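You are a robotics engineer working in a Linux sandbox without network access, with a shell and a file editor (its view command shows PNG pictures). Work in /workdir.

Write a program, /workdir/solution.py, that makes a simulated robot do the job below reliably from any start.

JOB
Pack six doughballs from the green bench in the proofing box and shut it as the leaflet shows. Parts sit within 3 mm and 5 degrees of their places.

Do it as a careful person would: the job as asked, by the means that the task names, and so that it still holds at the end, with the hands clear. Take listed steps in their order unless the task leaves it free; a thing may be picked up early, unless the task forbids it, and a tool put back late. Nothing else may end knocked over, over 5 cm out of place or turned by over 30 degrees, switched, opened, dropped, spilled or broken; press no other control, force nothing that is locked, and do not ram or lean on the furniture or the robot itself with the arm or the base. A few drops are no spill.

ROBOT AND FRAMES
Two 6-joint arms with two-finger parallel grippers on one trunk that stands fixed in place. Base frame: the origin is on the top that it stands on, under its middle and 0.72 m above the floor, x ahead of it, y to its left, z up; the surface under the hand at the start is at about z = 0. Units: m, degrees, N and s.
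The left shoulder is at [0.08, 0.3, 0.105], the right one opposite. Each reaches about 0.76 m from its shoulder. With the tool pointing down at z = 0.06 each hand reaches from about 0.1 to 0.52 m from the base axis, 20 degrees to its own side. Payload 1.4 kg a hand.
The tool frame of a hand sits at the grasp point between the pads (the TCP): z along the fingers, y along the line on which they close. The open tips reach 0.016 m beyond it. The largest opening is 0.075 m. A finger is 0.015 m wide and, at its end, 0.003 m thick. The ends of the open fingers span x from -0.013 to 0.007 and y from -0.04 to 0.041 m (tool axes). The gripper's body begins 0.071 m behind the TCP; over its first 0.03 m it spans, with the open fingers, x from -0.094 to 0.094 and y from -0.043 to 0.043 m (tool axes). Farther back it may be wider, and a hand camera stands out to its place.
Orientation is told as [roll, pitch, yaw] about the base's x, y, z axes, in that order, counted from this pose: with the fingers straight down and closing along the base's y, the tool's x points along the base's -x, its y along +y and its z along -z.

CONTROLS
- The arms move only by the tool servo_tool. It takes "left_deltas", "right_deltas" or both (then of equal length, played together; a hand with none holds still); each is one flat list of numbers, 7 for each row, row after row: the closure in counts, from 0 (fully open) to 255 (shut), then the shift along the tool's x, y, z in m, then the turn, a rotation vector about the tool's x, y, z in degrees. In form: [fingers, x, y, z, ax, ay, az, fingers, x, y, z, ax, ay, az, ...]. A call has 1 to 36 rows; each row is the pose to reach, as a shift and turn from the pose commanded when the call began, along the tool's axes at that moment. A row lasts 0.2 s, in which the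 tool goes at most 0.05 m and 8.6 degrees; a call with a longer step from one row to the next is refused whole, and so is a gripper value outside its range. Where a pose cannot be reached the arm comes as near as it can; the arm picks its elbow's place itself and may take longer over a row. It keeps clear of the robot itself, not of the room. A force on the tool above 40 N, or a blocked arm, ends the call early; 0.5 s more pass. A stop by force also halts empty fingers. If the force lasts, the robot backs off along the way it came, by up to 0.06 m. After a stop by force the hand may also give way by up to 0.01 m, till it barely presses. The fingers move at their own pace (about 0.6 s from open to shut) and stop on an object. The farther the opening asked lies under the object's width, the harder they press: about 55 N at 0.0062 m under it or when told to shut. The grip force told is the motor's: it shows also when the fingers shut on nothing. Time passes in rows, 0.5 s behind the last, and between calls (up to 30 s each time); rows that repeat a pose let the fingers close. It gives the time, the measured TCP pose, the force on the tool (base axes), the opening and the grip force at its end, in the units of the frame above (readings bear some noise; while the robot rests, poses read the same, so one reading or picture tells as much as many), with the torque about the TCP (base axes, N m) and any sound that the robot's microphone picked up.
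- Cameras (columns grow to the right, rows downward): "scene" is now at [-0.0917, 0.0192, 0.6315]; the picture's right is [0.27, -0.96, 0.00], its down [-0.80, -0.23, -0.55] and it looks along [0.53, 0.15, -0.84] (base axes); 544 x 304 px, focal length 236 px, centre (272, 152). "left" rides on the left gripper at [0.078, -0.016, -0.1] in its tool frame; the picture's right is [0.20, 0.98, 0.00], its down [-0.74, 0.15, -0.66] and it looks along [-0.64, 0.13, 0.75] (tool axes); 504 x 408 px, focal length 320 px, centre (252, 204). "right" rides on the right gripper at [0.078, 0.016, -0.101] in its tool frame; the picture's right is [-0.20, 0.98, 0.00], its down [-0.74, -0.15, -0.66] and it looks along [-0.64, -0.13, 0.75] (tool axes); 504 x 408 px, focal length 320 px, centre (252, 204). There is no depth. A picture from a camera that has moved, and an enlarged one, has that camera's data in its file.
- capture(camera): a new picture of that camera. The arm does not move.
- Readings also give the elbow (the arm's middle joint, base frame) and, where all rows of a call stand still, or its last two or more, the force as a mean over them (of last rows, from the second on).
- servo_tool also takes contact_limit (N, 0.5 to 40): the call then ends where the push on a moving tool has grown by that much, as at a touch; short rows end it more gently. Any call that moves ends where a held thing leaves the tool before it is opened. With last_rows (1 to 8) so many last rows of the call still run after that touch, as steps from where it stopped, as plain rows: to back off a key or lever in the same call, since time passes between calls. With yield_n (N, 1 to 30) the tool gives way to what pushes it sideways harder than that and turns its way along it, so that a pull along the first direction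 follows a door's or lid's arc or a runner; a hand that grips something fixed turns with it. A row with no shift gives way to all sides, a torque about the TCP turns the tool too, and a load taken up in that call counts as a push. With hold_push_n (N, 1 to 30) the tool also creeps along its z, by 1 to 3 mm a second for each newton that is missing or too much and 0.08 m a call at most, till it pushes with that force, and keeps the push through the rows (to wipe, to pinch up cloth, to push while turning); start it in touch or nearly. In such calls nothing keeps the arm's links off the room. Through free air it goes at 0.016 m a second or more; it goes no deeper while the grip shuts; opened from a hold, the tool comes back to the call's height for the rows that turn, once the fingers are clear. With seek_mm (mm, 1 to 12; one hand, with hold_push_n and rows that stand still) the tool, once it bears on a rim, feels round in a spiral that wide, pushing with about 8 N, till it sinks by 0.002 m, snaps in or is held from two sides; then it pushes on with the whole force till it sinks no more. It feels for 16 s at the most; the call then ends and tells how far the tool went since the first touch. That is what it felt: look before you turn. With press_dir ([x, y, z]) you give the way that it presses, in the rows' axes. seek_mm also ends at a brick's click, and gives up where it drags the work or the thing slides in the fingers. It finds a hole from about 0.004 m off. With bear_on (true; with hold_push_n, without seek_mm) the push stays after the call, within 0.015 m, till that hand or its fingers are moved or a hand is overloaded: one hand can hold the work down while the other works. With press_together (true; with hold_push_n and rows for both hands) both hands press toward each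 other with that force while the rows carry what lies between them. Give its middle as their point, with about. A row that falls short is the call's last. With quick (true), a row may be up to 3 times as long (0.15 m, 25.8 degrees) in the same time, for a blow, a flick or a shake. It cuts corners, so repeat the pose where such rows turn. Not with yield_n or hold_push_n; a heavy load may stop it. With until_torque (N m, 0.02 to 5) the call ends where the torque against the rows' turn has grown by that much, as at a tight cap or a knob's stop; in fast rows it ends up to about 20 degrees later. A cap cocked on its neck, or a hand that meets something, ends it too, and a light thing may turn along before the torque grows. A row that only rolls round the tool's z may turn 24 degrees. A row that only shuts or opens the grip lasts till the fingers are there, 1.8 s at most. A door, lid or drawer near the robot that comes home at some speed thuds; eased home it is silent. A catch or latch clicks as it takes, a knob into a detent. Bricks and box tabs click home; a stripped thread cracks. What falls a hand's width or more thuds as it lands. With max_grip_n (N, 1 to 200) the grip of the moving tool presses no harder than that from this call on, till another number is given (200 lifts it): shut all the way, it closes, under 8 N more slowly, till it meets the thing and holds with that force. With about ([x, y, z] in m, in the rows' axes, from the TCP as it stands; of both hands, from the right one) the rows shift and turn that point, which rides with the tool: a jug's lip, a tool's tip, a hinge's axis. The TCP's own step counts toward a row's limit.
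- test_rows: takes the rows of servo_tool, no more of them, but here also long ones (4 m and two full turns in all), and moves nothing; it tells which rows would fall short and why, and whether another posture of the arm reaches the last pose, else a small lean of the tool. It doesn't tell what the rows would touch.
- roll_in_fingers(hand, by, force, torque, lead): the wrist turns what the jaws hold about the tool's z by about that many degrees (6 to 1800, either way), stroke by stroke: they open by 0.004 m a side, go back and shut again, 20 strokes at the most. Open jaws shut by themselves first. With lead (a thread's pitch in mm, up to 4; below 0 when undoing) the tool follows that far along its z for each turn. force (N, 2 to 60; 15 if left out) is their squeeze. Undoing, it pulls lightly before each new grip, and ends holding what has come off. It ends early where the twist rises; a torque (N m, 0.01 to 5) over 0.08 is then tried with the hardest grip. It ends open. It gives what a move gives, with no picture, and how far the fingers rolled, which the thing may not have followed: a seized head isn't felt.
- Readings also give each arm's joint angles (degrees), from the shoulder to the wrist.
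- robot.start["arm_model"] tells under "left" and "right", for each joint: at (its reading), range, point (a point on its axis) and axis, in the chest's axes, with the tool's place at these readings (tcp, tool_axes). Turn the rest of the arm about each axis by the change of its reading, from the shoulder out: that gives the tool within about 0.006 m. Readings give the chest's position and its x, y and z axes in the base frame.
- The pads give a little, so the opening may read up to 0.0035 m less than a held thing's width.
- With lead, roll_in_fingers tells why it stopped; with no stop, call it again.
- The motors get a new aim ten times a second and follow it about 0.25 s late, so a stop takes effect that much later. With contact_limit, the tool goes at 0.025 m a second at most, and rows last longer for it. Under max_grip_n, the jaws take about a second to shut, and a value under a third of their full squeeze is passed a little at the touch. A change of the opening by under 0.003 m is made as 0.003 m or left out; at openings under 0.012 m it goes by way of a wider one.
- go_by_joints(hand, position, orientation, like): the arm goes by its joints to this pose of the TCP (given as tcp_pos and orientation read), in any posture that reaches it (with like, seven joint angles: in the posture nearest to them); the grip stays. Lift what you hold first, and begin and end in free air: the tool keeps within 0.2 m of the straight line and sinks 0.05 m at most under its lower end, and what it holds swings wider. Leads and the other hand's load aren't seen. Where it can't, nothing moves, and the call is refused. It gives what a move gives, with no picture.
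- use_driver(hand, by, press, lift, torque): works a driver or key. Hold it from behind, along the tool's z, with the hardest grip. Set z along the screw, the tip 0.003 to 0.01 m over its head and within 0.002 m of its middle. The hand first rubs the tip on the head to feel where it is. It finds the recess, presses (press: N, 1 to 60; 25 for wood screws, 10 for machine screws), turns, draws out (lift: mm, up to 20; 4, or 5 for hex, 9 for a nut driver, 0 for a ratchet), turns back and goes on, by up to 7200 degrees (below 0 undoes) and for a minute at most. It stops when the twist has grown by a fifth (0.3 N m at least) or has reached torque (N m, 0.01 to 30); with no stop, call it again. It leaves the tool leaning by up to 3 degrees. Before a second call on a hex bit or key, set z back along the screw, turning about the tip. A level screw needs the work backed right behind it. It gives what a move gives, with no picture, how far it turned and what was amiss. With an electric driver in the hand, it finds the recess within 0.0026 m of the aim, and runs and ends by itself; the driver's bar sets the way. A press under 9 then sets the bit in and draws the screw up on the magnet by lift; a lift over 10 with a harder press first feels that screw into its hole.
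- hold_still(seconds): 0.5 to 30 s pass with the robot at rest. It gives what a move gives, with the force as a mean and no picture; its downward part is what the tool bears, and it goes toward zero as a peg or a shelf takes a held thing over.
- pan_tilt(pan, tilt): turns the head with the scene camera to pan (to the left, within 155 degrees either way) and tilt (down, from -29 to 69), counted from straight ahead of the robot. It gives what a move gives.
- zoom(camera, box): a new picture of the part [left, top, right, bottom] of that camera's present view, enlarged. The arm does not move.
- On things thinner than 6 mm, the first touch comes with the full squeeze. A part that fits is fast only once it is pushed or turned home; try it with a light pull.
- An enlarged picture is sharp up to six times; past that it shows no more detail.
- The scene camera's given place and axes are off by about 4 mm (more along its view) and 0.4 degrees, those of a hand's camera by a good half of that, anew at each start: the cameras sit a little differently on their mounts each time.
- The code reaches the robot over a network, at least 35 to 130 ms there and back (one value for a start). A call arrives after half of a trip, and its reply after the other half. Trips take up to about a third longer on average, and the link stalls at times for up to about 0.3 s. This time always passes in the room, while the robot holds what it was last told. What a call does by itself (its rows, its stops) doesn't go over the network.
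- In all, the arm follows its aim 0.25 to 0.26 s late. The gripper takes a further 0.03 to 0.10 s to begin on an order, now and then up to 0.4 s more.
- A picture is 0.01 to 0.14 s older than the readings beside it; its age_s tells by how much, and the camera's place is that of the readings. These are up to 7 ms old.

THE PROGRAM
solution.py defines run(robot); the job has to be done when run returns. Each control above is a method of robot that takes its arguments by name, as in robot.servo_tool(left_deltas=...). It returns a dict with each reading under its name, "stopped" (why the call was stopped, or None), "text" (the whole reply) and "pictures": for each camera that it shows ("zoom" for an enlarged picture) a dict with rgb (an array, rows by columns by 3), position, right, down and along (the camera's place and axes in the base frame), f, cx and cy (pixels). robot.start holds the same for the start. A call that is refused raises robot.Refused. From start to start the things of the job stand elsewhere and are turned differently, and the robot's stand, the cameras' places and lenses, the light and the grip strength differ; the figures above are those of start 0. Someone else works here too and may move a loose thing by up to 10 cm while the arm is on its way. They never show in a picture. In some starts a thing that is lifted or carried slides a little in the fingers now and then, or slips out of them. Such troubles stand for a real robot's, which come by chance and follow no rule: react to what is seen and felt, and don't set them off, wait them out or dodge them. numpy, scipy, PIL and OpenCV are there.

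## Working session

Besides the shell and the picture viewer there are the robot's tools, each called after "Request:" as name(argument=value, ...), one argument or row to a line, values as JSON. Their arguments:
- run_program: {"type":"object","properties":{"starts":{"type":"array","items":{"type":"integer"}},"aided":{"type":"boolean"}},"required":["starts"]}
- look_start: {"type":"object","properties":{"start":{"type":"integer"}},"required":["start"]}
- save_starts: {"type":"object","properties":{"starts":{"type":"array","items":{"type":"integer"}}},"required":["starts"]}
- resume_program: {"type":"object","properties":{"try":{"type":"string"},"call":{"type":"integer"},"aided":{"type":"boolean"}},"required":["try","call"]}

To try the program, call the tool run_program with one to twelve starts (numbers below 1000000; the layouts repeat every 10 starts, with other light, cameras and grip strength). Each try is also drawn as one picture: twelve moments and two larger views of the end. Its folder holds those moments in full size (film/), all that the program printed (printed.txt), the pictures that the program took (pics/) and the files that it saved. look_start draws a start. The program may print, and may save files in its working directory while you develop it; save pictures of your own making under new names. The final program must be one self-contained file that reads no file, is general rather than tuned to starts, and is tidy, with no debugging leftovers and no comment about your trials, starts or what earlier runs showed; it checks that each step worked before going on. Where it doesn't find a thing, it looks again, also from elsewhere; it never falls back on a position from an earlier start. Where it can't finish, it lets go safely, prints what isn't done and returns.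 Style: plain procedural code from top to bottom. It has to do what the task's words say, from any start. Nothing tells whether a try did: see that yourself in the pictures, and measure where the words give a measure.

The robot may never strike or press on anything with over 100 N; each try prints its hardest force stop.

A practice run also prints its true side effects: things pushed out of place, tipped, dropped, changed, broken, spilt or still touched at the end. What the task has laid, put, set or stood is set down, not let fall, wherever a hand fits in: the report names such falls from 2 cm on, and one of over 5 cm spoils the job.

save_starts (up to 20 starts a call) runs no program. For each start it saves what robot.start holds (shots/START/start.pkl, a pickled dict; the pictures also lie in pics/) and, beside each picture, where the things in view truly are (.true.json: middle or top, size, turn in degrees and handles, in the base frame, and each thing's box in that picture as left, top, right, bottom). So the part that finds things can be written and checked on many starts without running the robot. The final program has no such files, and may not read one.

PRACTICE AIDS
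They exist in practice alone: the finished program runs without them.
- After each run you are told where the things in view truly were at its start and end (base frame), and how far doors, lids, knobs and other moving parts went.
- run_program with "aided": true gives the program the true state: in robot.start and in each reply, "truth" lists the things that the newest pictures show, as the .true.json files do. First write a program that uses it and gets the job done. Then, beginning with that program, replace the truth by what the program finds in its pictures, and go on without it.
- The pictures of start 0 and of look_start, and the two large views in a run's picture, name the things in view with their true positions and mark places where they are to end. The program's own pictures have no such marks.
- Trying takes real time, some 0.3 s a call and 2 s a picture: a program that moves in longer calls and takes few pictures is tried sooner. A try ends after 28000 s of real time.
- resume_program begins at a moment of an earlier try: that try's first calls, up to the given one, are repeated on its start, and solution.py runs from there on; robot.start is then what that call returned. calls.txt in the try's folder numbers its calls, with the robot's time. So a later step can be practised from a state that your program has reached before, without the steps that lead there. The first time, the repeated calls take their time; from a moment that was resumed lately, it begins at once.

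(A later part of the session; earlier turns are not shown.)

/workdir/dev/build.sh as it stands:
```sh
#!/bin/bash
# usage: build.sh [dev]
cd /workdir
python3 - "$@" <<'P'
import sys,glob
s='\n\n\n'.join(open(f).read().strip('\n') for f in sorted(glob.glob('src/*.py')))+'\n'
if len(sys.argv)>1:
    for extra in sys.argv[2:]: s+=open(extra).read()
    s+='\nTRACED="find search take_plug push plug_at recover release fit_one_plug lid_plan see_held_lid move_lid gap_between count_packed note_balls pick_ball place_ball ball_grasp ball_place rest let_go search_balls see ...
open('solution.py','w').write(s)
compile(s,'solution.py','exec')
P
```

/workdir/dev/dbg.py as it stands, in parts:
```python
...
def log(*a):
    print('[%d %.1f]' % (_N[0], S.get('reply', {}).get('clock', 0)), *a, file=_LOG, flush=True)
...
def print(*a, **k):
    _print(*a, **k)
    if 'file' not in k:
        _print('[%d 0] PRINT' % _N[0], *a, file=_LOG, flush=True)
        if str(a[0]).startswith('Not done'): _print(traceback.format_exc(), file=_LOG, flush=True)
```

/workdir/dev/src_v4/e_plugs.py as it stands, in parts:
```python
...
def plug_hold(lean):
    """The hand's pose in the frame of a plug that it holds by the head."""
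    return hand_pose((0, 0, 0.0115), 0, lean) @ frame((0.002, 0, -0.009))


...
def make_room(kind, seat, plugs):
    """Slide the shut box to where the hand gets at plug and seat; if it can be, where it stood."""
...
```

Request:
resume_program(
  try="057_start6332",
  call=276,
)

```text
start 6332: the program ran to its end; ended at 335 s after 1 calls; force stops 0; side effects: pf vent is still touched; picture: runs/058_start6332/film.png
truly, at the start (base frame, m): doughball middle [0.209, 0.512, 0.028]; proofing box top [0.387, 0.156, 0.004], turned -90.0 degrees; doughball middle [0.307, 0.624, 0.028]; doughball middle [0.307, 0.398, 0.028]; doughball middle [0.209, 0.624, 0.028]; proofing box middle [0.387, 0.156, 0.045], turned -90.0 degrees; proofing box lid middle [0.377, -0.205, 0.019], turned -77.0 degrees; vent bung middle [0.167, 0.099, 0.029], turned -174.0 degrees; locking peg middle [0.153, 0.228, 0.027], turned -174.0 degrees; locking peg middle [0.16, 0.163, 0.027], turned -174.0 degrees; proofing leaflet middle [0.522, 0.538, 0.133], turned -91.0 degrees; red towel middle [0.299, -0.548, 0.022], its own corners [[0.256, -0.653, 0.026], [0.387, -0.613, 0.003], [0.309, -0.586, 0.06], [0.2, -0.44, 0.003]], 19% lying open; peg block middle [0.16, 0.163, 0.013], turned -174.0 degrees
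truly, at the end (base frame, m): doughball middle [0.44, 0.078, 0.032]; proofing box top [0.387, 0.156, 0.004], turned -90.0 degrees; proofing box middle [0.387, 0.156, 0.045], turned -90.0 degrees; proofing box lid middle [0.387, 0.157, 0.101], turned -90.0 degrees; locking peg middle [0.52, 0.157, 0.095], turned -166.0 degrees; peg block middle [0.146, 0.164, 0.013], turned -160.0 degrees; red towel middle [0.299, -0.548, 0.022], its own corners [[0.256, -0.653, 0.026], [0.387, -0.613, 0.003], [0.309, -0.586, 0.06], [0.2, -0.44, 0.003]], 19% lying open
[0.1682, 0.0992, 0.0451] 0.0261 58.4
```

```bash
cd /workdir && cat > solution.py <<'E'
import numpy as np
def run(robot):
    r=robot.servo_tool(left_deltas=[255,0,0,0,0,0,0]*3,max_grip_n=12)
    print(r['clock'],r['left_tcp_pos'],r['left_grip_width'],r['left_gripper_force'])
    up=np.array([-0.2588,0,-0.9659])
    r=robot.servo_tool(left_deltas=[float(x) for k in (1,2,3,4) for x in (255,*(up*0.0075*k),0,0,0)])
    print(r['clock'],r['left_tcp_pos'],r['left_grip_width'],r['left_gripper_force'])
    r=robot.servo_tool(left_deltas=[255,0,0,0,0,0,0]*3,max_grip_n=200)
    print(r['clock'],r['left_tcp_pos'],r['left_grip_width'],r['left_gripper_force'],r['stopped'])
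E
```

```text
(no output)
```

Request:
resume_program(
  try="057_start6332",
  call=276,
)

```text
start 6332: the program ran to its end; ended at 339 s after 3 calls; force stops 0; side effects: pf vent is still touched; picture: runs/059_start6332/film.png
truly, at the start (base frame, m): doughball middle [0.209, 0.512, 0.028]; proofing box top [0.387, 0.156, 0.004], turned -90.0 degrees; doughball middle [0.307, 0.624, 0.028]; doughball middle [0.307, 0.398, 0.028]; doughball middle [0.209, 0.624, 0.028]; proofing box middle [0.387, 0.156, 0.045], turned -90.0 degrees; proofing box lid middle [0.377, -0.205, 0.019], turned -77.0 degrees; vent bung middle [0.167, 0.099, 0.029], turned -174.0 degrees; locking peg middle [0.153, 0.228, 0.027], turned -174.0 degrees; locking peg middle [0.16, 0.163, 0.027], turned -174.0 degrees; proofing leaflet middle [0.522, 0.538, 0.133], turned -91.0 degrees; red towel middle [0.299, -0.548, 0.022], its own corners [[0.256, -0.653, 0.026], [0.387, -0.613, 0.003], [0.309, -0.586, 0.06], [0.2, -0.44, 0.003]], 19% lying open; peg block middle [0.16, 0.163, 0.013], turned -174.0 degrees
truly, at the end (base frame, m): proofing box middle [0.387, 0.156, 0.045], turned -90.0 degrees; proofing box lid middle [0.387, 0.157, 0.101], turned -90.0 degrees; vent bung middle [0.169, 0.104, 0.057], turned -159.0 degrees; locking peg middle [0.254, 0.156, 0.095], turned 145.0 degrees; locking peg middle [0.52, 0.157, 0.095], turned -166.0 degrees; peg block middle [0.146, 0.166, 0.013], turned -160.0 degrees; red towel middle [0.299, -0.548, 0.022], its own corners [[0.256, -0.653, 0.026], [0.387, -0.613, 0.003], [0.309, -0.586, 0.06], [0.2, -0.44, 0.003]], 19% lying open
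336.0 [0.1677, 0.0992, 0.045] 0.0267 14.7
337.3 [0.1678, 0.0995, 0.0727] 0.0267 14.3
338.5 [0.1686, 0.0994, 0.0735] 0.0264 57.0 None
```

```bash
cd /workdir && cat > solution.py <<'E'
import numpy as np
def run(robot):
    up=np.array([-0.2588,0,-0.9659])
    c=round(255*(1-0.048/0.075))
    r=robot.servo_tool(left_deltas=[float(x) for x in (c,*(up*0.0025),0,0,0)])
    print(r['clock'],r['left_tcp_pos'],r['left_grip_width'],r['left_gripper_force'])
    r=robot.servo_tool(left_deltas=[255,0,0,0,0,0,0]*3,max_grip_n=200)
    print(r['clock'],r['left_tcp_pos'],r['left_grip_width'],r['left_gripper_force'],r['stopped'])
E
```

```text
(no output)
```

Request:
resume_program(
  try="057_start6332",
  call=276,
)

```text
start 6332: the program ran to its end; ended at 336 s after 2 calls; force stops 0; side effects: pf vent is still touched; picture: runs/060_start6332/film.png
truly, at the start (base frame, m): doughball middle [0.209, 0.512, 0.028]; proofing box top [0.387, 0.156, 0.004], turned -90.0 degrees; doughball middle [0.307, 0.624, 0.028]; doughball middle [0.307, 0.398, 0.028]; doughball middle [0.209, 0.624, 0.028]; proofing box middle [0.387, 0.156, 0.045], turned -90.0 degrees; proofing box lid middle [0.377, -0.205, 0.019], turned -77.0 degrees; vent bung middle [0.167, 0.099, 0.029], turned -174.0 degrees; locking peg middle [0.153, 0.228, 0.027], turned -174.0 degrees; locking peg middle [0.16, 0.163, 0.027], turned -174.0 degrees; proofing leaflet middle [0.522, 0.538, 0.133], turned -91.0 degrees; red towel middle [0.299, -0.548, 0.022], its own corners [[0.256, -0.653, 0.026], [0.387, -0.613, 0.003], [0.309, -0.586, 0.06], [0.2, -0.44, 0.003]], 19% lying open; peg block middle [0.16, 0.163, 0.013], turned -174.0 degrees
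truly, at the end (base frame, m): proofing box middle [0.387, 0.156, 0.045], turned -90.0 degrees; proofing box lid middle [0.387, 0.157, 0.101], turned -90.0 degrees; vent bung middle [0.171, 0.101, 0.029], turned -174.0 degrees; locking peg middle [0.254, 0.156, 0.095], turned 145.0 degrees; locking peg middle [0.52, 0.157, 0.095], turned -166.0 degrees; peg block middle [0.164, 0.166, 0.013], turned -174.0 degrees; red towel middle [0.299, -0.548, 0.022], its own corners [[0.256, -0.653, 0.026], [0.387, -0.613, 0.003], [0.309, -0.586, 0.06], [0.2, -0.44, 0.003]], 19% lying open
333.8 [0.1679, 0.1006, 0.0451] 0.0474 0.1
335.6 [0.167, 0.0999, 0.0454] 0.0264 58.4 None
```

```bash
cd /workdir && sed -i 's/hand_pose((0, 0, 0.0115), 0, lean) @ frame((0.002, 0, -0.009))/hand_pose((0, 0, 0.0135), 0, lean) @ frame((0.002, 0, -0.009))/' src/e_plugs.py && grep -n "0.0135" src/e_plugs.py && cat dev/x2.py && dev/build.sh dev dev/x2.py && cat > dev/plugstat.sh <<'E'
#!/bin/bash
for r in "$@"; do for d in /workdir/runs/${r}_*; do echo "$(basename $d): $(grep -E '< push|> press_plug|PRINT trying|> make_room' $d/log.txt | sed -E 's/^\[[0-9]+ ([0-9]+)[.0-9]*\] /\1/; s/> press_plug (peg|bung).* (True|False)/:\1(\2)/; s/< push /:/; s/\(cpu.*//; s/\(False\)//; s/> make_room.*/:ROOM/' | tr '\n' ' ')"; done; done
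E
chmod +x dev/plugstat.sh; dev/plugstat.sh 057 039 040 | head -20
```

```text
66:    return hand_pose((0, 0, 0.0135), 0, lean) @ frame((0.002, 0, -0.009))

def pack_dough():
    travel("left", outlook("left", 45))
057_start6099: 0PRINT trying again, as the left hand does not get to where it should 288:peg 298:True  320:peg 329:True  352:bung 360:True  
057_start6332: 267:peg 280:True  306:peg 314:True  339:bung 345:True  
039_start1004: 84:peg 94:True  115:peg 122:True  147:bung 155:True  
039_start1052: 85:peg 91:True  100:ROOM 141:peg 147:True  175:bung 181:True  
039_start1062: 89:peg 96:False  99:False  117:peg(True) 120:True  146:peg 153:True  181:bung 187:True  
039_start1117: 0PRINT trying again, as the right hand was stopped: stopped in row 5 (right hand): the held thing left the tool; the commanded pose is now the measured one 103:peg 115:True  136:peg 143:True  166:bung 172:True  
039_start26: 103:peg 111:True  135:peg 142:True  169:bung 176:True  
040_start1006: 259:peg 276:False  279:True  302:peg 315:True  339:bung 345:True  
040_start1062: 0PRINT trying again, as a doughball is not where it was 0PRINT trying again, as a doughball is not where it was 0PRINT trying again, as a doughball is not where it was 0PRINT trying again, as a doughball is not where it was 0PRINT trying again, as a doughball is not where it was 0PRINT trying again, as a doughball is not where it was 0PRINT trying again, as a doughball is not where it was 0PRINT trying again, as a doughball is not where it was 0PRINT trying again, as a doughball is not where it was 0PRINT trying again, as a doughball is not where it was 0PRINT trying again, as a doughball is not where it was 0PRINT trying again, as a doughball is not where it was 0PRINT trying again, as a doughball is not where it was 0PRINT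 trying again, as a doughball is not where it was 0PRINT trying again, as a doughball is not where it was 0PRINT trying again, as a doughball is not where it was 0PRINT trying again, as a doughball is not where it was 0PRINT trying again, as a doughball is not where it was 
040_start1077: 0PRINT trying again, as the left hand does not get to where it should 0PRINT trying again, as neither hand can bring the lid to the box 0PRINT trying again, as neither hand can bring the lid to the box 0PRINT trying again, as neither hand can bring the lid to the box 0PRINT trying again, as neither hand can bring the lid to the box 0PRINT trying again, as neither hand can bring the lid to the box 
040_start1119: 0PRINT trying again, as a doughball lies where the hand can't take it 0PRINT trying again, as a doughball lies where the hand can't take it 0PRINT trying again, as a doughball lies where the hand can't take it 0PRINT trying again, as the hand finds no room in the box 0PRINT trying again, as the hand finds no room in the box 0PRINT trying again, as the hand finds no room in the box 0PRINT trying again, as the hand finds no room in the box 0PRINT trying again, as the hand finds no room in the box 0PRINT trying again, as the hand finds no room in the box 0PRINT trying again, as the hand finds no room in the box 0PRINT trying again, as the hand finds no room in the box 0PRINT trying again, as the hand finds no room in the box 0PRINT trying again, as the hand finds no room in the box 
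```

Request:
run_program(
  starts=[6332,6099,4533,5877,5544,5100],
)

```text
start 6332: the program ran to its end; ended at 164 s after 168 calls; force stops 0; side effects: none; picture: runs/061_start6332/film.png
truly, at the start (base frame, m): doughball middle [0.209, 0.512, 0.028]; proofing box top [0.387, 0.156, 0.004], turned -90.0 degrees; doughball middle [0.307, 0.624, 0.028]; doughball middle [0.307, 0.398, 0.028]; doughball middle [0.209, 0.624, 0.028]; proofing box middle [0.387, 0.156, 0.045], turned -90.0 degrees; proofing box lid middle [0.377, -0.205, 0.019], turned -77.0 degrees; vent bung middle [0.167, 0.099, 0.029], turned -174.0 degrees; locking peg middle [0.153, 0.228, 0.027], turned -174.0 degrees; locking peg middle [0.16, 0.163, 0.027], turned -174.0 degrees; proofing leaflet middle [0.522, 0.538, 0.133], turned -91.0 degrees; red towel middle [0.299, -0.548, 0.022], its own corners [[0.256, -0.653, 0.026], [0.387, -0.613, 0.003], [0.309, -0.586, 0.06], [0.2, -0.44, 0.003]], 19% lying open; peg block middle [0.16, 0.163, 0.013], turned -174.0 degrees
truly, at the end (base frame, m): doughball middle [0.209, 0.512, 0.028]; doughball middle [0.307, 0.624, 0.028]; doughball middle [0.307, 0.51, 0.027]; doughball middle [0.307, 0.398, 0.028]; doughball middle [0.209, 0.399, 0.028]; proofing box middle [0.387, 0.156, 0.045], turned -90.0 degrees; proofing box lid middle [0.387, 0.156, 0.101], turned -90.0 degrees; vent bung middle [0.388, 0.071, 0.102], turned -147.0 degrees; locking peg middle [0.254, 0.156, 0.095], turned 147.0 degrees; locking peg middle [0.52, 0.157, 0.095], turned -167.0 degrees; red towel middle [0.299, -0.548, 0.022], its own corners [[0.256, -0.653, 0.026], [0.387, -0.613, 0.003], [0.309, -0.586, 0.06], [0.2,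 -0.44, 0.003]], 19% lying open; peg block middle [0.162, 0.164, 0.013], turned -173.0 degrees; proofing leaflet middle [0.522, 0.538, 0.133], turned -91.0 degrees; fire grate middle [0.243, 0.852, 0.018], turned 0.0 degrees
Done: six doughballs are in the box; lid, pegs and bung are home.

start 6099: the program ran to its end; ended at 151 s after 152 calls; force stops 0; side effects: none; picture: runs/061_start6099/film.png
truly, at the start (base frame, m): proofing box top [0.415, 0.159, 0.004], turned -87.0 degrees; doughball middle [0.307, 0.624, 0.028]; doughball middle [0.209, 0.399, 0.028]; doughball middle [0.307, 0.398, 0.028]; doughball middle [0.209, 0.624, 0.028]; doughball middle [0.209, 0.512, 0.028]; proofing box middle [0.415, 0.159, 0.045], turned -87.0 degrees; proofing box lid middle [0.425, -0.214, 0.019], turned -78.0 degrees; vent bung middle [0.182, 0.123, 0.029], turned 171.0 degrees; locking peg middle [0.202, 0.252, 0.027], turned 171.0 degrees; locking peg middle [0.192, 0.187, 0.027], turned 171.0 degrees; peg block middle [0.192, 0.187, 0.013], turned 171.0 degrees; red towel middle [0.299, -0.548, 0.022], its own corners [[0.256, -0.653, 0.026], [0.387, -0.613, 0.003], [0.309, -0.586, 0.06], [0.2, -0.44, 0.003]], 19% lying open; proofing leaflet middle [0.564, 0.54, 0.133], turned -90.0 degrees; filler stopper middle [0.475, -0.535, -0.158], turned 180.0 degrees; basil pot middle [0.575, -0.54, -0.122], turned -90.0 degrees
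truly, at the end (base frame, m): doughball middle [0.307, 0.51, 0.027]; doughball middle [0.209, 0.399, 0.028]; doughball middle [0.307, 0.398, 0.028]; doughball middle [0.209, 0.512, 0.028]; proofing box middle [0.415, 0.159, 0.045], turned -87.0 degrees; proofing box lid middle [0.414, 0.159, 0.101], turned -87.0 degrees; vent bung middle [0.418, 0.074, 0.102], turned -166.0 degrees; locking peg middle [0.282, 0.152, 0.095], turned 116.0 degrees; locking peg middle [0.547, 0.166, 0.095], turned 165.0 degrees; red towel middle [0.299, -0.548, 0.022], its own corners [[0.256, -0.653, 0.026], [0.387, -0.613, 0.003], [0.309, -0.586, 0.06], [0.2, -0.44, 0.003]], 19% lying open; peg block middle [0.192, 0.187, 0.013], turned 171.0 degrees; proofing leaflet middle [0.564, 0.54, 0.133], turned -90.0 degrees; fire grate middle [0.243, 0.852, 0.018], turned 0.0 degrees
Done: six doughballs are in the box; lid, pegs and bung are home.

start 4533: the program ran to its end; ended at 165 s after 168 calls; force stops 0; side effects: none; picture: runs/061_start4533/film.png
truly, at the start (base frame, m): doughball middle [0.209, 0.512, 0.028]; proofing box top [0.404, 0.157, 0.004], turned -91.0 degrees; doughball middle [0.209, 0.624, 0.028]; doughball middle [0.307, 0.624, 0.028]; doughball middle [0.307, 0.51, 0.027]; doughball middle [0.307, 0.398, 0.028]; proofing box middle [0.404, 0.157, 0.045], turned -91.0 degrees; proofing box lid middle [0.375, -0.169, 0.019], turned -91.0 degrees; vent bung middle [0.146, 0.035, 0.029], turned 170.0 degrees; locking peg middle [0.169, 0.163, 0.027], turned 170.0 degrees; locking peg middle [0.158, 0.099, 0.027], turned 170.0 degrees; proofing leaflet middle [0.56, 0.536, 0.133], turned -89.0 degrees; red towel middle [0.299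, -0.548, 0.022], its own corners [[0.256, -0.653, 0.026], [0.387, -0.613, 0.003], [0.309, -0.586, 0.06], [0.2, -0.44, 0.003]], 19% lying open; peg block middle [0.158, 0.099, 0.013], turned 170.0 degrees
truly, at the end (base frame, m): doughball middle [0.209, 0.512, 0.028]; doughball middle [0.209, 0.399, 0.028]; doughball middle [0.307, 0.51, 0.027]; doughball middle [0.307, 0.398, 0.028]; proofing box middle [0.404, 0.157, 0.045], turned -91.0 degrees; proofing box lid middle [0.404, 0.156, 0.101], turned -91.0 degrees; vent bung middle [0.402, 0.071, 0.102], turned -153.0 degrees; locking peg middle [0.271, 0.16, 0.095], turned 167.0 degrees; locking peg middle [0.537, 0.153, 0.095], turned -144.0 degrees; red towel middle [0.299, -0.548, 0.022], its own corners [[0.256, -0.653, 0.026], [0.387, -0.613, 0.003], [0.309, -0.586, 0.06], [0.2, -0.44, 0.003]], 19% lying open; proofing leaflet middle [0.56, 0.536, 0.133], turned -89.0 degrees; peg block middle [0.159, 0.099, 0.013], turned 170.0 degrees; fire grate middle [0.243, 0.852, 0.018], turned 0.0 degrees
Done: six doughballs are in the box; lid, pegs and bung are home.

start 5877: the program ran to its end; ended at 161 s after 162 calls; force stops 0; side effects: none; picture: runs/061_start5877/film.png
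truly, at the start (base frame, m): proofing box top [0.428, 0.163, 0.004], turned -91.0 degrees; doughball middle [0.209, 0.512, 0.028]; doughball middle [0.307, 0.624, 0.028]; doughball middle [0.307, 0.398, 0.028]; doughball middle [0.209, 0.624, 0.028]; proofing box middle [0.428, 0.163, 0.045], turned -91.0 degrees; proofing box lid middle [0.348, -0.217, 0.019], turned -95.0 degrees; vent bung middle [0.163, 0.093, 0.029], turned 150.0 degrees; locking peg middle [0.229, 0.206, 0.027], turned 150.0 degrees; locking peg middle [0.196, 0.149, 0.027], turned 150.0 degrees; peg block middle [0.196, 0.149, 0.013], turned 150.0 degrees; proofing leaflet middle [0.564, 0.54, 0.133], turned -90.0 degrees; red towel middle [0.299, -0.548, 0.022], its own corners [[0.256, -0.653, 0.026], [0.387, -0.613, 0.003], [0.309, -0.586, 0.06], [0.2, -0.44, 0.003]], 19% lying open
truly, at the end (base frame, m): doughball middle [0.307, 0.51, 0.027]; doughball middle [0.209, 0.399, 0.028]; doughball middle [0.209, 0.512, 0.028]; doughball middle [0.307, 0.398, 0.028]; proofing box middle [0.428, 0.163, 0.045], turned -91.0 degrees; proofing box lid middle [0.429, 0.162, 0.101], turned -91.0 degrees; vent bung middle [0.427, 0.077, 0.102], turned -178.0 degrees; locking peg middle [0.295, 0.165, 0.095], turned 129.0 degrees; locking peg middle [0.561, 0.16, 0.095], turned 163.0 degrees; red towel middle [0.299, -0.548, 0.022], its own corners [[0.256, -0.653, 0.026], [0.387, -0.613, 0.003], [0.309, -0.586, 0.06], [0.2, -0.44, 0.003]], 19% lying open; peg block middle [0.196, 0.149, 0.013], turned 150.0 degrees; proofing leaflet middle [0.564, 0.54, 0.133], turned -90.0 degrees; fire grate middle [0.243, 0.852, 0.018], turned 0.0 degrees
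Done: six doughballs are in the box; lid, pegs and bung are home.

start 5544: the program ran to its end; ended at 173 s after 182 calls; force stops 0; side effects: none; picture: runs/061_start5544/film.png
truly, at the start (base frame, m): doughball middle [0.307, 0.398, 0.028]; proofing box top [0.397, 0.151, 0.004], turned -90.0 degrees; doughball middle [0.307, 0.624, 0.028]; doughball middle [0.209, 0.399, 0.028]; doughball middle [0.209, 0.512, 0.028]; doughball middle [0.209, 0.624, 0.028]; proofing box middle [0.397, 0.151, 0.045], turned -90.0 degrees; proofing box lid middle [0.336, -0.215, 0.019], turned -79.0 degrees; vent bung middle [0.175, 0.061, 0.029], turned -160.0 degrees; locking peg middle [0.132, 0.184, 0.027], turned -160.0 degrees; locking peg middle [0.154, 0.123, 0.027], turned -160.0 degrees; proofing leaflet middle [0.532, 0.54, 0.133], turned -91.0 degrees; red towel middle [0.299, -0.548, 0.022], its own corners [[0.256, -0.653, 0.026], [0.387, -0.613, 0.003], [0.309, -0.586, 0.06], [0.2, -0.44, 0.003]], 19% lying open; peg block middle [0.154, 0.123, 0.013], turned -160.0 degrees; filler stopper middle [0.475, -0.535, -0.158], turned 180.0 degrees; basil pot middle [0.575, -0.54, -0.122], turned -90.0 degrees
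truly, at the end (base frame, m): doughball middle [0.307, 0.398, 0.028]; doughball middle [0.307, 0.51, 0.027]; doughball middle [0.209, 0.399, 0.028]; doughball middle [0.209, 0.512, 0.028]; proofing box middle [0.397, 0.151, 0.045], turned -90.0 degrees; proofing box lid middle [0.397, 0.151, 0.101], turned -90.0 degrees; vent bung middle [0.397, 0.067, 0.102], turned -132.0 degrees; locking peg middle [0.264, 0.151, 0.095], turned -85.0 degrees; locking peg middle [0.53, 0.151, 0.095], turned -123.0 degrees; red towel middle [0.299, -0.548, 0.022], its own corners [[0.256, -0.653, 0.026], [0.387, -0.613, 0.003], [0.309, -0.586, 0.06], [0.2, -0.44, 0.003]], 19% lying open; proofing leaflet middle [0.532, 0.54, 0.133], turned -91.0 degrees; peg block middle [0.154, 0.122, 0.013], turned -160.0 degrees; fire grate middle [0.243, 0.852, 0.018], turned 0.0 degrees
Done: six doughballs are in the box; lid, pegs and bung are home.

start 5100: the program ran to its end; ended at 153 s after 163 calls; force stops 0; side effects: none; picture: runs/061_start5100/film.png
truly, at the start (base frame, m): doughball middle [0.209, 0.512, 0.028]; proofing box top [0.41, 0.16, 0.004], turned -93.0 degrees; doughball middle [0.307, 0.624, 0.028]; doughball middle [0.307, 0.398, 0.028]; doughball middle [0.209, 0.624, 0.028]; proofing box middle [0.41, 0.16, 0.045], turned -93.0 degrees; proofing box lid middle [0.355, -0.183, 0.019], turned -87.0 degrees; vent bung middle [0.129, 0.093, 0.029], turned 161.0 degrees; locking peg middle [0.173, 0.215, 0.027], turned 161.0 degrees; locking peg middle [0.151, 0.154, 0.027], turned 161.0 degrees; red towel middle [0.299, -0.548, 0.022], its own corners [[0.256, -0.653, 0.026], [0.387, -0.613, 0.003], [0.309, -0.586, 0.06], [0.2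, -0.44, 0.003]], 19% lying open; proofing leaflet middle [0.564, 0.54, 0.133], turned -90.0 degrees; peg block middle [0.151, 0.154, 0.013], turned 161.0 degrees
truly, at the end (base frame, m): doughball middle [0.209, 0.512, 0.028]; doughball middle [0.307, 0.398, 0.028]; doughball middle [0.307, 0.51, 0.027]; doughball middle [0.209, 0.399, 0.028]; proofing box middle [0.41, 0.16, 0.045], turned -93.0 degrees; proofing box lid middle [0.41, 0.16, 0.101], turned -92.0 degrees; vent bung middle [0.406, 0.075, 0.102], turned -160.0 degrees; locking peg middle [0.277, 0.167, 0.095], turned 135.0 degrees; locking peg middle [0.543, 0.154, 0.095], turned 174.0 degrees; red towel middle [0.299, -0.548, 0.022], its own corners [[0.256, -0.653, 0.026], [0.387, -0.613, 0.003], [0.309, -0.586, 0.06], [0.2, -0.44, 0.003]], 19% lying open; peg block middle [0.151, 0.154, 0.013], turned 161.0 degrees; proofing leaflet middle [0.564, 0.54, 0.133], turned -90.0 degrees; fire grate middle [0.243, 0.852, 0.018], turned 0.0 degrees
Done: six doughballs are in the box; lid, pegs and bung are home.
```

```bash
cd /workdir && dev/plugstat.sh 061; grep -h "aimed" runs/061_*/log.txt | awk '{print $(NF-6), $0}' | sed -E 's/.*tilt ([0-9.]+).*/\1/' | sort -n | tr '\n' ' '
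```

```text
061_start4533: 81:peg 93:True  115:peg 122:True  150:bung 156:True  
061_start5100: 75:peg 84:True  105:peg 112:True  138:bung 145:True  
061_start5544: 83:peg 95:True  127:peg 135:True  159:bung 165:True  
061_start5877: 80:peg 91:True  113:peg 120:True  143:bung 153:True  
061_start6099: 77:peg 85:True  106:peg 113:True  136:bung 143:True  
061_start6332: 79:peg 91:True  114:peg 122:True  148:bung 156:True  
0.2 0.2 0.2 0.2 0.3 0.4 0.5 0.5 0.5 0.5 0.5 0.5 0.6 0.7 0.8 0.8 1.0 1.1 
```

```bash
cd /workdir && dev/build.sh && cp solution.py dev/good_v5.py && rm -rf dev/src_v5 && cp -r src dev/src_v5 && awk 'length>100' solution.py | wc -l; grep -n "open(\|pickle\|TRACED\|truth" solution.py; tail -16 solution.py
```

```text
0


def run(robot):
    set_up(robot)
    steps = [("finding the box", survey_box), ("packing the doughballs", pack_dough),
             ("shutting the lid", fit_lid), ("fitting the pegs", fit_pegs),
             ("fitting the bung", fit_bung)]
    for i, (_, step) in enumerate(steps):
        try:
            step()
        except Exception as trouble:
            if "in hand" in S:
                let_go(S["holder"])
            print("Not done: %s (%s)." % (", ".join(name for name, _ in steps[i:]), trouble))
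            return
    print("Done: six doughballs are in the box; lid, pegs and bung are home.")
```

Request:
run_program(
  starts=[7106,7217,7328,7439,7540,7651],
)

```text
start 7106: the program ran to its end; ended at 346 s after 279 calls; force stops 0; side effects: none; picture: runs/062_start7106/film.png
truly, at the start (base frame, m): proofing box top [0.395, 0.167, 0.004], turned -91.0 degrees; doughball middle [0.307, 0.624, 0.028]; doughball middle [0.209, 0.399, 0.028]; doughball middle [0.209, 0.624, 0.028]; doughball middle [0.307, 0.398, 0.028]; doughball middle [0.209, 0.512, 0.028]; proofing box middle [0.395, 0.167, 0.045], turned -91.0 degrees; proofing box lid middle [0.342, -0.166, 0.019], turned -88.0 degrees; vent bung middle [0.14, 0.088, 0.029], turned 161.0 degrees; locking peg middle [0.182, 0.21, 0.027], turned 161.0 degrees; locking peg middle [0.161, 0.149, 0.027], turned 161.0 degrees; red towel middle [0.299, -0.548, 0.022], its own corners [[0.256, -0.653, 0.026], [0.387, -0.613, 0.003], [0.309, -0.586, 0.06], [0.2, -0.44, 0.003]], 19% lying open; peg block middle [0.161, 0.149, 0.013], turned 161.0 degrees; proofing leaflet middle [0.574, 0.543, 0.133], turned -90.0 degrees; filler stopper middle [0.475, -0.535, -0.158], turned 180.0 degrees; basil pot middle [0.575, -0.54, -0.122], turned -90.0 degrees
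truly, at the end (base frame, m): doughball middle [0.448, 0.086, 0.032]; proofing box middle [0.395, 0.167, 0.045], turned -91.0 degrees; proofing box lid middle [0.395, 0.167, 0.101], turned -91.0 degrees; vent bung middle [0.394, 0.082, 0.102], turned -163.0 degrees; locking peg middle [0.262, 0.17, 0.095], turned 134.0 degrees; locking peg middle [0.528, 0.165, 0.095], turned -179.0 degrees; red towel middle [0.299, -0.548, 0.022], its own corners [[0.256, -0.653, 0.026], [0.387, -0.613, 0.003], [0.309, -0.586, 0.06], [0.2, -0.44, 0.003]], 19% lying open; peg block middle [0.161, 0.149, 0.013], turned 161.0 degrees; proofing leaflet middle [0.574, 0.543, 0.133], turned -90.0 degrees; fire grate middle [0.243, 0.852, 0.018], turned 0.0 degrees
trying again, as the right hand was stopped: stopped in row 8 (right hand): the held thing left the tool; the commanded pose is now the measured one
Done: six doughballs are in the box; lid, pegs and bung are home.

start 7217: the program ran to its end; ended at 335 s after 271 calls; force stops 0; side effects: none; picture: runs/062_start7217/film.png
truly, at the start (base frame, m): proofing box top [0.428, 0.163, 0.004], turned -91.0 degrees; doughball middle [0.209, 0.512, 0.028]; doughball middle [0.307, 0.624, 0.028]; doughball middle [0.307, 0.398, 0.028]; doughball middle [0.209, 0.624, 0.028]; proofing box middle [0.428, 0.163, 0.045], turned -91.0 degrees; proofing box lid middle [0.348, -0.217, 0.019], turned -95.0 degrees; vent bung middle [0.163, 0.093, 0.029], turned 150.0 degrees; locking peg middle [0.229, 0.206, 0.027], turned 150.0 degrees; locking peg middle [0.196, 0.149, 0.027], turned 150.0 degrees; peg block middle [0.196, 0.149, 0.013], turned 150.0 degrees; proofing leaflet middle [0.564, 0.54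, 0.133], turned -90.0 degrees; red towel middle [0.299, -0.548, 0.022], its own corners [[0.256, -0.653, 0.026], [0.387, -0.613, 0.003], [0.309, -0.586, 0.06], [0.2, -0.44, 0.003]], 19% lying open
truly, at the end (base frame, m): doughball middle [0.481, 0.081, 0.032]; proofing box middle [0.428, 0.163, 0.045], turned -91.0 degrees; proofing box lid middle [0.428, 0.163, 0.101], turned -91.0 degrees; vent bung middle [0.426, 0.078, 0.102], turned -178.0 degrees; locking peg middle [0.561, 0.16, 0.095], turned 148.0 degrees; locking peg middle [0.295, 0.165, 0.095], turned 159.0 degrees; red towel middle [0.299, -0.548, 0.022], its own corners [[0.256, -0.653, 0.026], [0.387, -0.613, 0.003], [0.309, -0.586, 0.06], [0.2, -0.44, 0.003]], 19% lying open; peg block middle [0.197, 0.149, 0.013], turned 150.0 degrees; proofing leaflet middle [0.564, 0.54, 0.133], turned -90.0 degrees; fire grate middle [0.243, 0.852, 0.018], turned 0.0 degrees
Done: six doughballs are in the box; lid, pegs and bung are home.

start 7328: the program ran to its end; ended at 338 s after 267 calls; force stops 0; side effects: none; picture: runs/062_start7328/film.png
truly, at the start (base frame, m): proofing box top [0.404, 0.164, 0.004], turned -88.0 degrees; doughball middle [0.209, 0.512, 0.028]; doughball middle [0.307, 0.398, 0.028]; doughball middle [0.209, 0.624, 0.028]; doughball middle [0.307, 0.624, 0.028]; proofing box middle [0.404, 0.164, 0.045], turned -88.0 degrees; proofing box lid middle [0.312, -0.168, 0.019], turned -88.0 degrees; vent bung middle [0.197, 0.051, 0.029], turned -166.0 degrees; locking peg middle [0.165, 0.177, 0.027], turned -166.0 degrees; locking peg middle [0.181, 0.114, 0.027], turned -166.0 degrees; red towel middle [0.299, -0.548, 0.022], its own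 corners [[0.256, -0.653, 0.026], [0.387, -0.613, 0.003], [0.309, -0.586, 0.06], [0.2, -0.44, 0.003]], 19% lying open; proofing leaflet middle [0.564, 0.54, 0.133], turned -90.0 degrees; peg block middle [0.181, 0.114, 0.013], turned -166.0 degrees; filler stopper middle [0.475, -0.535, -0.158], turned 180.0 degrees; basil pot middle [0.575, -0.54, -0.122], turned -90.0 degrees
truly, at the end (base frame, m): doughball middle [0.464, 0.086, 0.032]; proofing box middle [0.404, 0.164, 0.045], turned -88.0 degrees; proofing box lid middle [0.404, 0.164, 0.101], turned -88.0 degrees; vent bung middle [0.407, 0.079, 0.102], turned -137.0 degrees; locking peg middle [0.271, 0.159, 0.095], turned -179.0 degrees; locking peg middle [0.537, 0.168, 0.095], turned -123.0 degrees; red towel middle [0.299, -0.548, 0.022], its own corners [[0.256, -0.653, 0.026], [0.387, -0.613, 0.003], [0.309, -0.586, 0.06], [0.2, -0.44, 0.003]], 19% lying open; peg block middle [0.182, 0.114, 0.013], turned -166.0 degrees; proofing leaflet middle [0.564, 0.54, 0.133], turned -90.0 degrees; fire grate middle [0.243, 0.852, 0.018], turned 0.0 degrees
Done: six doughballs are in the box; lid, pegs and bung are home.

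start 7439: the program ran to its end; ended at 349 s after 260 calls; force stops 0; side effects: none; picture: runs/062_start7439/film.png
truly, at the start (base frame, m): proofing box top [0.415, 0.159, 0.004], turned -87.0 degrees; doughball middle [0.307, 0.624, 0.028]; doughball middle [0.209, 0.399, 0.028]; doughball middle [0.307, 0.398, 0.028]; doughball middle [0.209, 0.624, 0.028]; doughball middle [0.209, 0.512, 0.028]; proofing box middle [0.415, 0.159, 0.045], turned -87.0 degrees; proofing box lid middle [0.425, -0.214, 0.019], turned -78.0 degrees; vent bung middle [0.182, 0.123, 0.029], turned 171.0 degrees; locking peg middle [0.202, 0.252, 0.027], turned 171.0 degrees; locking peg middle [0.192, 0.187, 0.027], turned 171.0 degrees; peg block middle [0.192, 0.187, 0.013], turned 171.0 degrees; red towel middle [0.299, -0.548, 0.022], its own corners [[0.256, -0.653, 0.026], [0.387, -0.613, 0.003], [0.309, -0.586, 0.06], [0.2, -0.44, 0.003]], 19% lying open; proofing leaflet middle [0.564, 0.54, 0.133], turned -90.0 degrees; filler stopper middle [0.475, -0.535, -0.158], turned 180.0 degrees; basil pot middle [0.575, -0.54, -0.122], turned -90.0 degrees
truly, at the end (base frame, m): proofing box middle [0.415, 0.159, 0.045], turned -87.0 degrees; proofing box lid middle [0.415, 0.159, 0.101], turned -87.0 degrees; vent bung middle [0.419, 0.074, 0.102], turned -166.0 degrees; locking peg middle [0.547, 0.166, 0.095], turned 145.0 degrees; locking peg middle [0.282, 0.152, 0.095], turned 158.0 degrees; red towel middle [0.299, -0.548, 0.022], its own corners [[0.256, -0.653, 0.026], [0.387, -0.613, 0.003], [0.309, -0.586, 0.06], [0.2, -0.44, 0.003]], 19% lying open; peg block middle [0.192, 0.187, 0.013], turned 171.0 degrees; proofing leaflet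 middle [0.564, 0.54, 0.133], turned -90.0 degrees; fire grate middle [0.243, 0.852, 0.018], turned 0.0 degrees
Done: six doughballs are in the box; lid, pegs and bung are home.

start 7540: the program ran to its end; ended at 366 s after 282 calls; force stops 0; side effects: none; picture: runs/062_start7540/film.png
truly, at the start (base frame, m): doughball middle [0.209, 0.512, 0.028]; proofing box top [0.41, 0.16, 0.004], turned -93.0 degrees; doughball middle [0.307, 0.624, 0.028]; doughball middle [0.307, 0.398, 0.028]; doughball middle [0.209, 0.624, 0.028]; doughball middle [0.209, 0.399, 0.028]; proofing box middle [0.41, 0.16, 0.045], turned -93.0 degrees; proofing box lid middle [0.355, -0.183, 0.019], turned -87.0 degrees; vent bung middle [0.129, 0.093, 0.029], turned 161.0 degrees; locking peg middle [0.173, 0.215, 0.027], turned 161.0 degrees; locking peg middle [0.151, 0.154, 0.027], turned 161.0 degrees; red towel middle [0.299, -0.548, 0.022], its own corners [[0.256, -0.653, 0.026], [0.387, -0.613, 0.003], [0.309, -0.586, 0.06], [0.2, -0.44, 0.003]], 19% lying open; proofing leaflet middle [0.564, 0.54, 0.133], turned -90.0 degrees; peg block middle [0.151, 0.154, 0.013], turned 161.0 degrees
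truly, at the end (base frame, m): doughball middle [0.462, 0.079, 0.032]; proofing box middle [0.41, 0.16, 0.045], turned -93.0 degrees; proofing box lid middle [0.41, 0.16, 0.101], turned -92.0 degrees; vent bung middle [0.407, 0.075, 0.102], turned -159.0 degrees; locking peg middle [0.277, 0.167, 0.095], turned 134.0 degrees; locking peg middle [0.543, 0.154, 0.095], turned 172.0 degrees; red towel middle [0.299, -0.548, 0.022], its own corners [[0.256, -0.653, 0.026], [0.387, -0.613, 0.003], [0.309, -0.586, 0.06], [0.2, -0.44, 0.003]], 19% lying open; peg block middle [0.151, 0.154, 0.013], turned 161.0 degrees; proofing leaflet middle [0.564, 0.54, 0.133], turned -90.0 degrees; fire grate middle [0.243, 0.852, 0.018], turned 0.0 degrees
Done: six doughballs are in the box; lid, pegs and bung are home.

start 7651: the program ran to its end; ended at 342 s after 280 calls; force stops 0; side effects: none; picture: runs/062_start7651/film.png
truly, at the start (base frame, m): proofing box top [0.4, 0.17, 0.004], turned -90.0 degrees; doughball middle [0.307, 0.51, 0.027]; doughball middle [0.209, 0.512, 0.028]; doughball middle [0.307, 0.624, 0.028]; doughball middle [0.307, 0.398, 0.028]; doughball middle [0.209, 0.624, 0.028]; proofing box middle [0.4, 0.17, 0.045], turned -90.0 degrees; proofing box lid middle [0.405, -0.155, 0.019], turned -88.0 degrees; vent bung middle [0.161, 0.056, 0.029], turned 178.0 degrees; locking peg middle [0.165, 0.186, 0.027], turned 178.0 degrees; locking peg middle [0.163, 0.121, 0.027], turned 178.0 degrees; proofing leaflet middle [0.564, 0.54, 0.133], turned -90.0 degrees; red towel middle [0.299, -0.548, 0.022], its own corners [[0.256, -0.653, 0.026], [0.387, -0.613, 0.003], [0.309, -0.586, 0.06], [0.2, -0.44, 0.003]], 19%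 lying open; peg block middle [0.163, 0.121, 0.013], turned 178.0 degrees; filler stopper middle [0.475, -0.535, -0.158], turned 180.0 degrees; basil pot middle [0.575, -0.54, -0.122], turned -90.0 degrees
truly, at the end (base frame, m): doughball middle [0.454, 0.089, 0.032]; proofing box middle [0.4, 0.17, 0.045], turned -90.0 degrees; proofing box lid middle [0.4, 0.17, 0.101], turned -90.0 degrees; vent bung middle [0.401, 0.085, 0.102], turned -148.0 degrees; locking peg middle [0.267, 0.17, 0.095], turned 163.0 degrees; locking peg middle [0.533, 0.17, 0.095], turned -149.0 degrees; red towel middle [0.299, -0.548, 0.022], its own corners [[0.256, -0.653, 0.026], [0.387, -0.613, 0.003], [0.309, -0.586, 0.06], [0.2, -0.44, 0.003]], 19% lying open; peg block middle [0.163, 0.12, 0.013], turned 178.0 degrees; proofing leaflet middle [0.564, 0.54, 0.133], turned -90.0 degrees; fire grate middle [0.243, 0.852, 0.018], turned 0.0 degrees
Done: six doughballs are in the box; lid, pegs and bung are home.
```

```bash
cd /workdir && cmp solution.py dev/good_v5.py && cmp solution.py runs/062_start7106/solution.py && echo "solution.py is the final build" && ls runs | tail -8
```

```text
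solution.py is the final build
061_start6099
061_start6332
062_start7106
062_start7217
062_start7328
062_start7439
062_start7540
062_start7651
```

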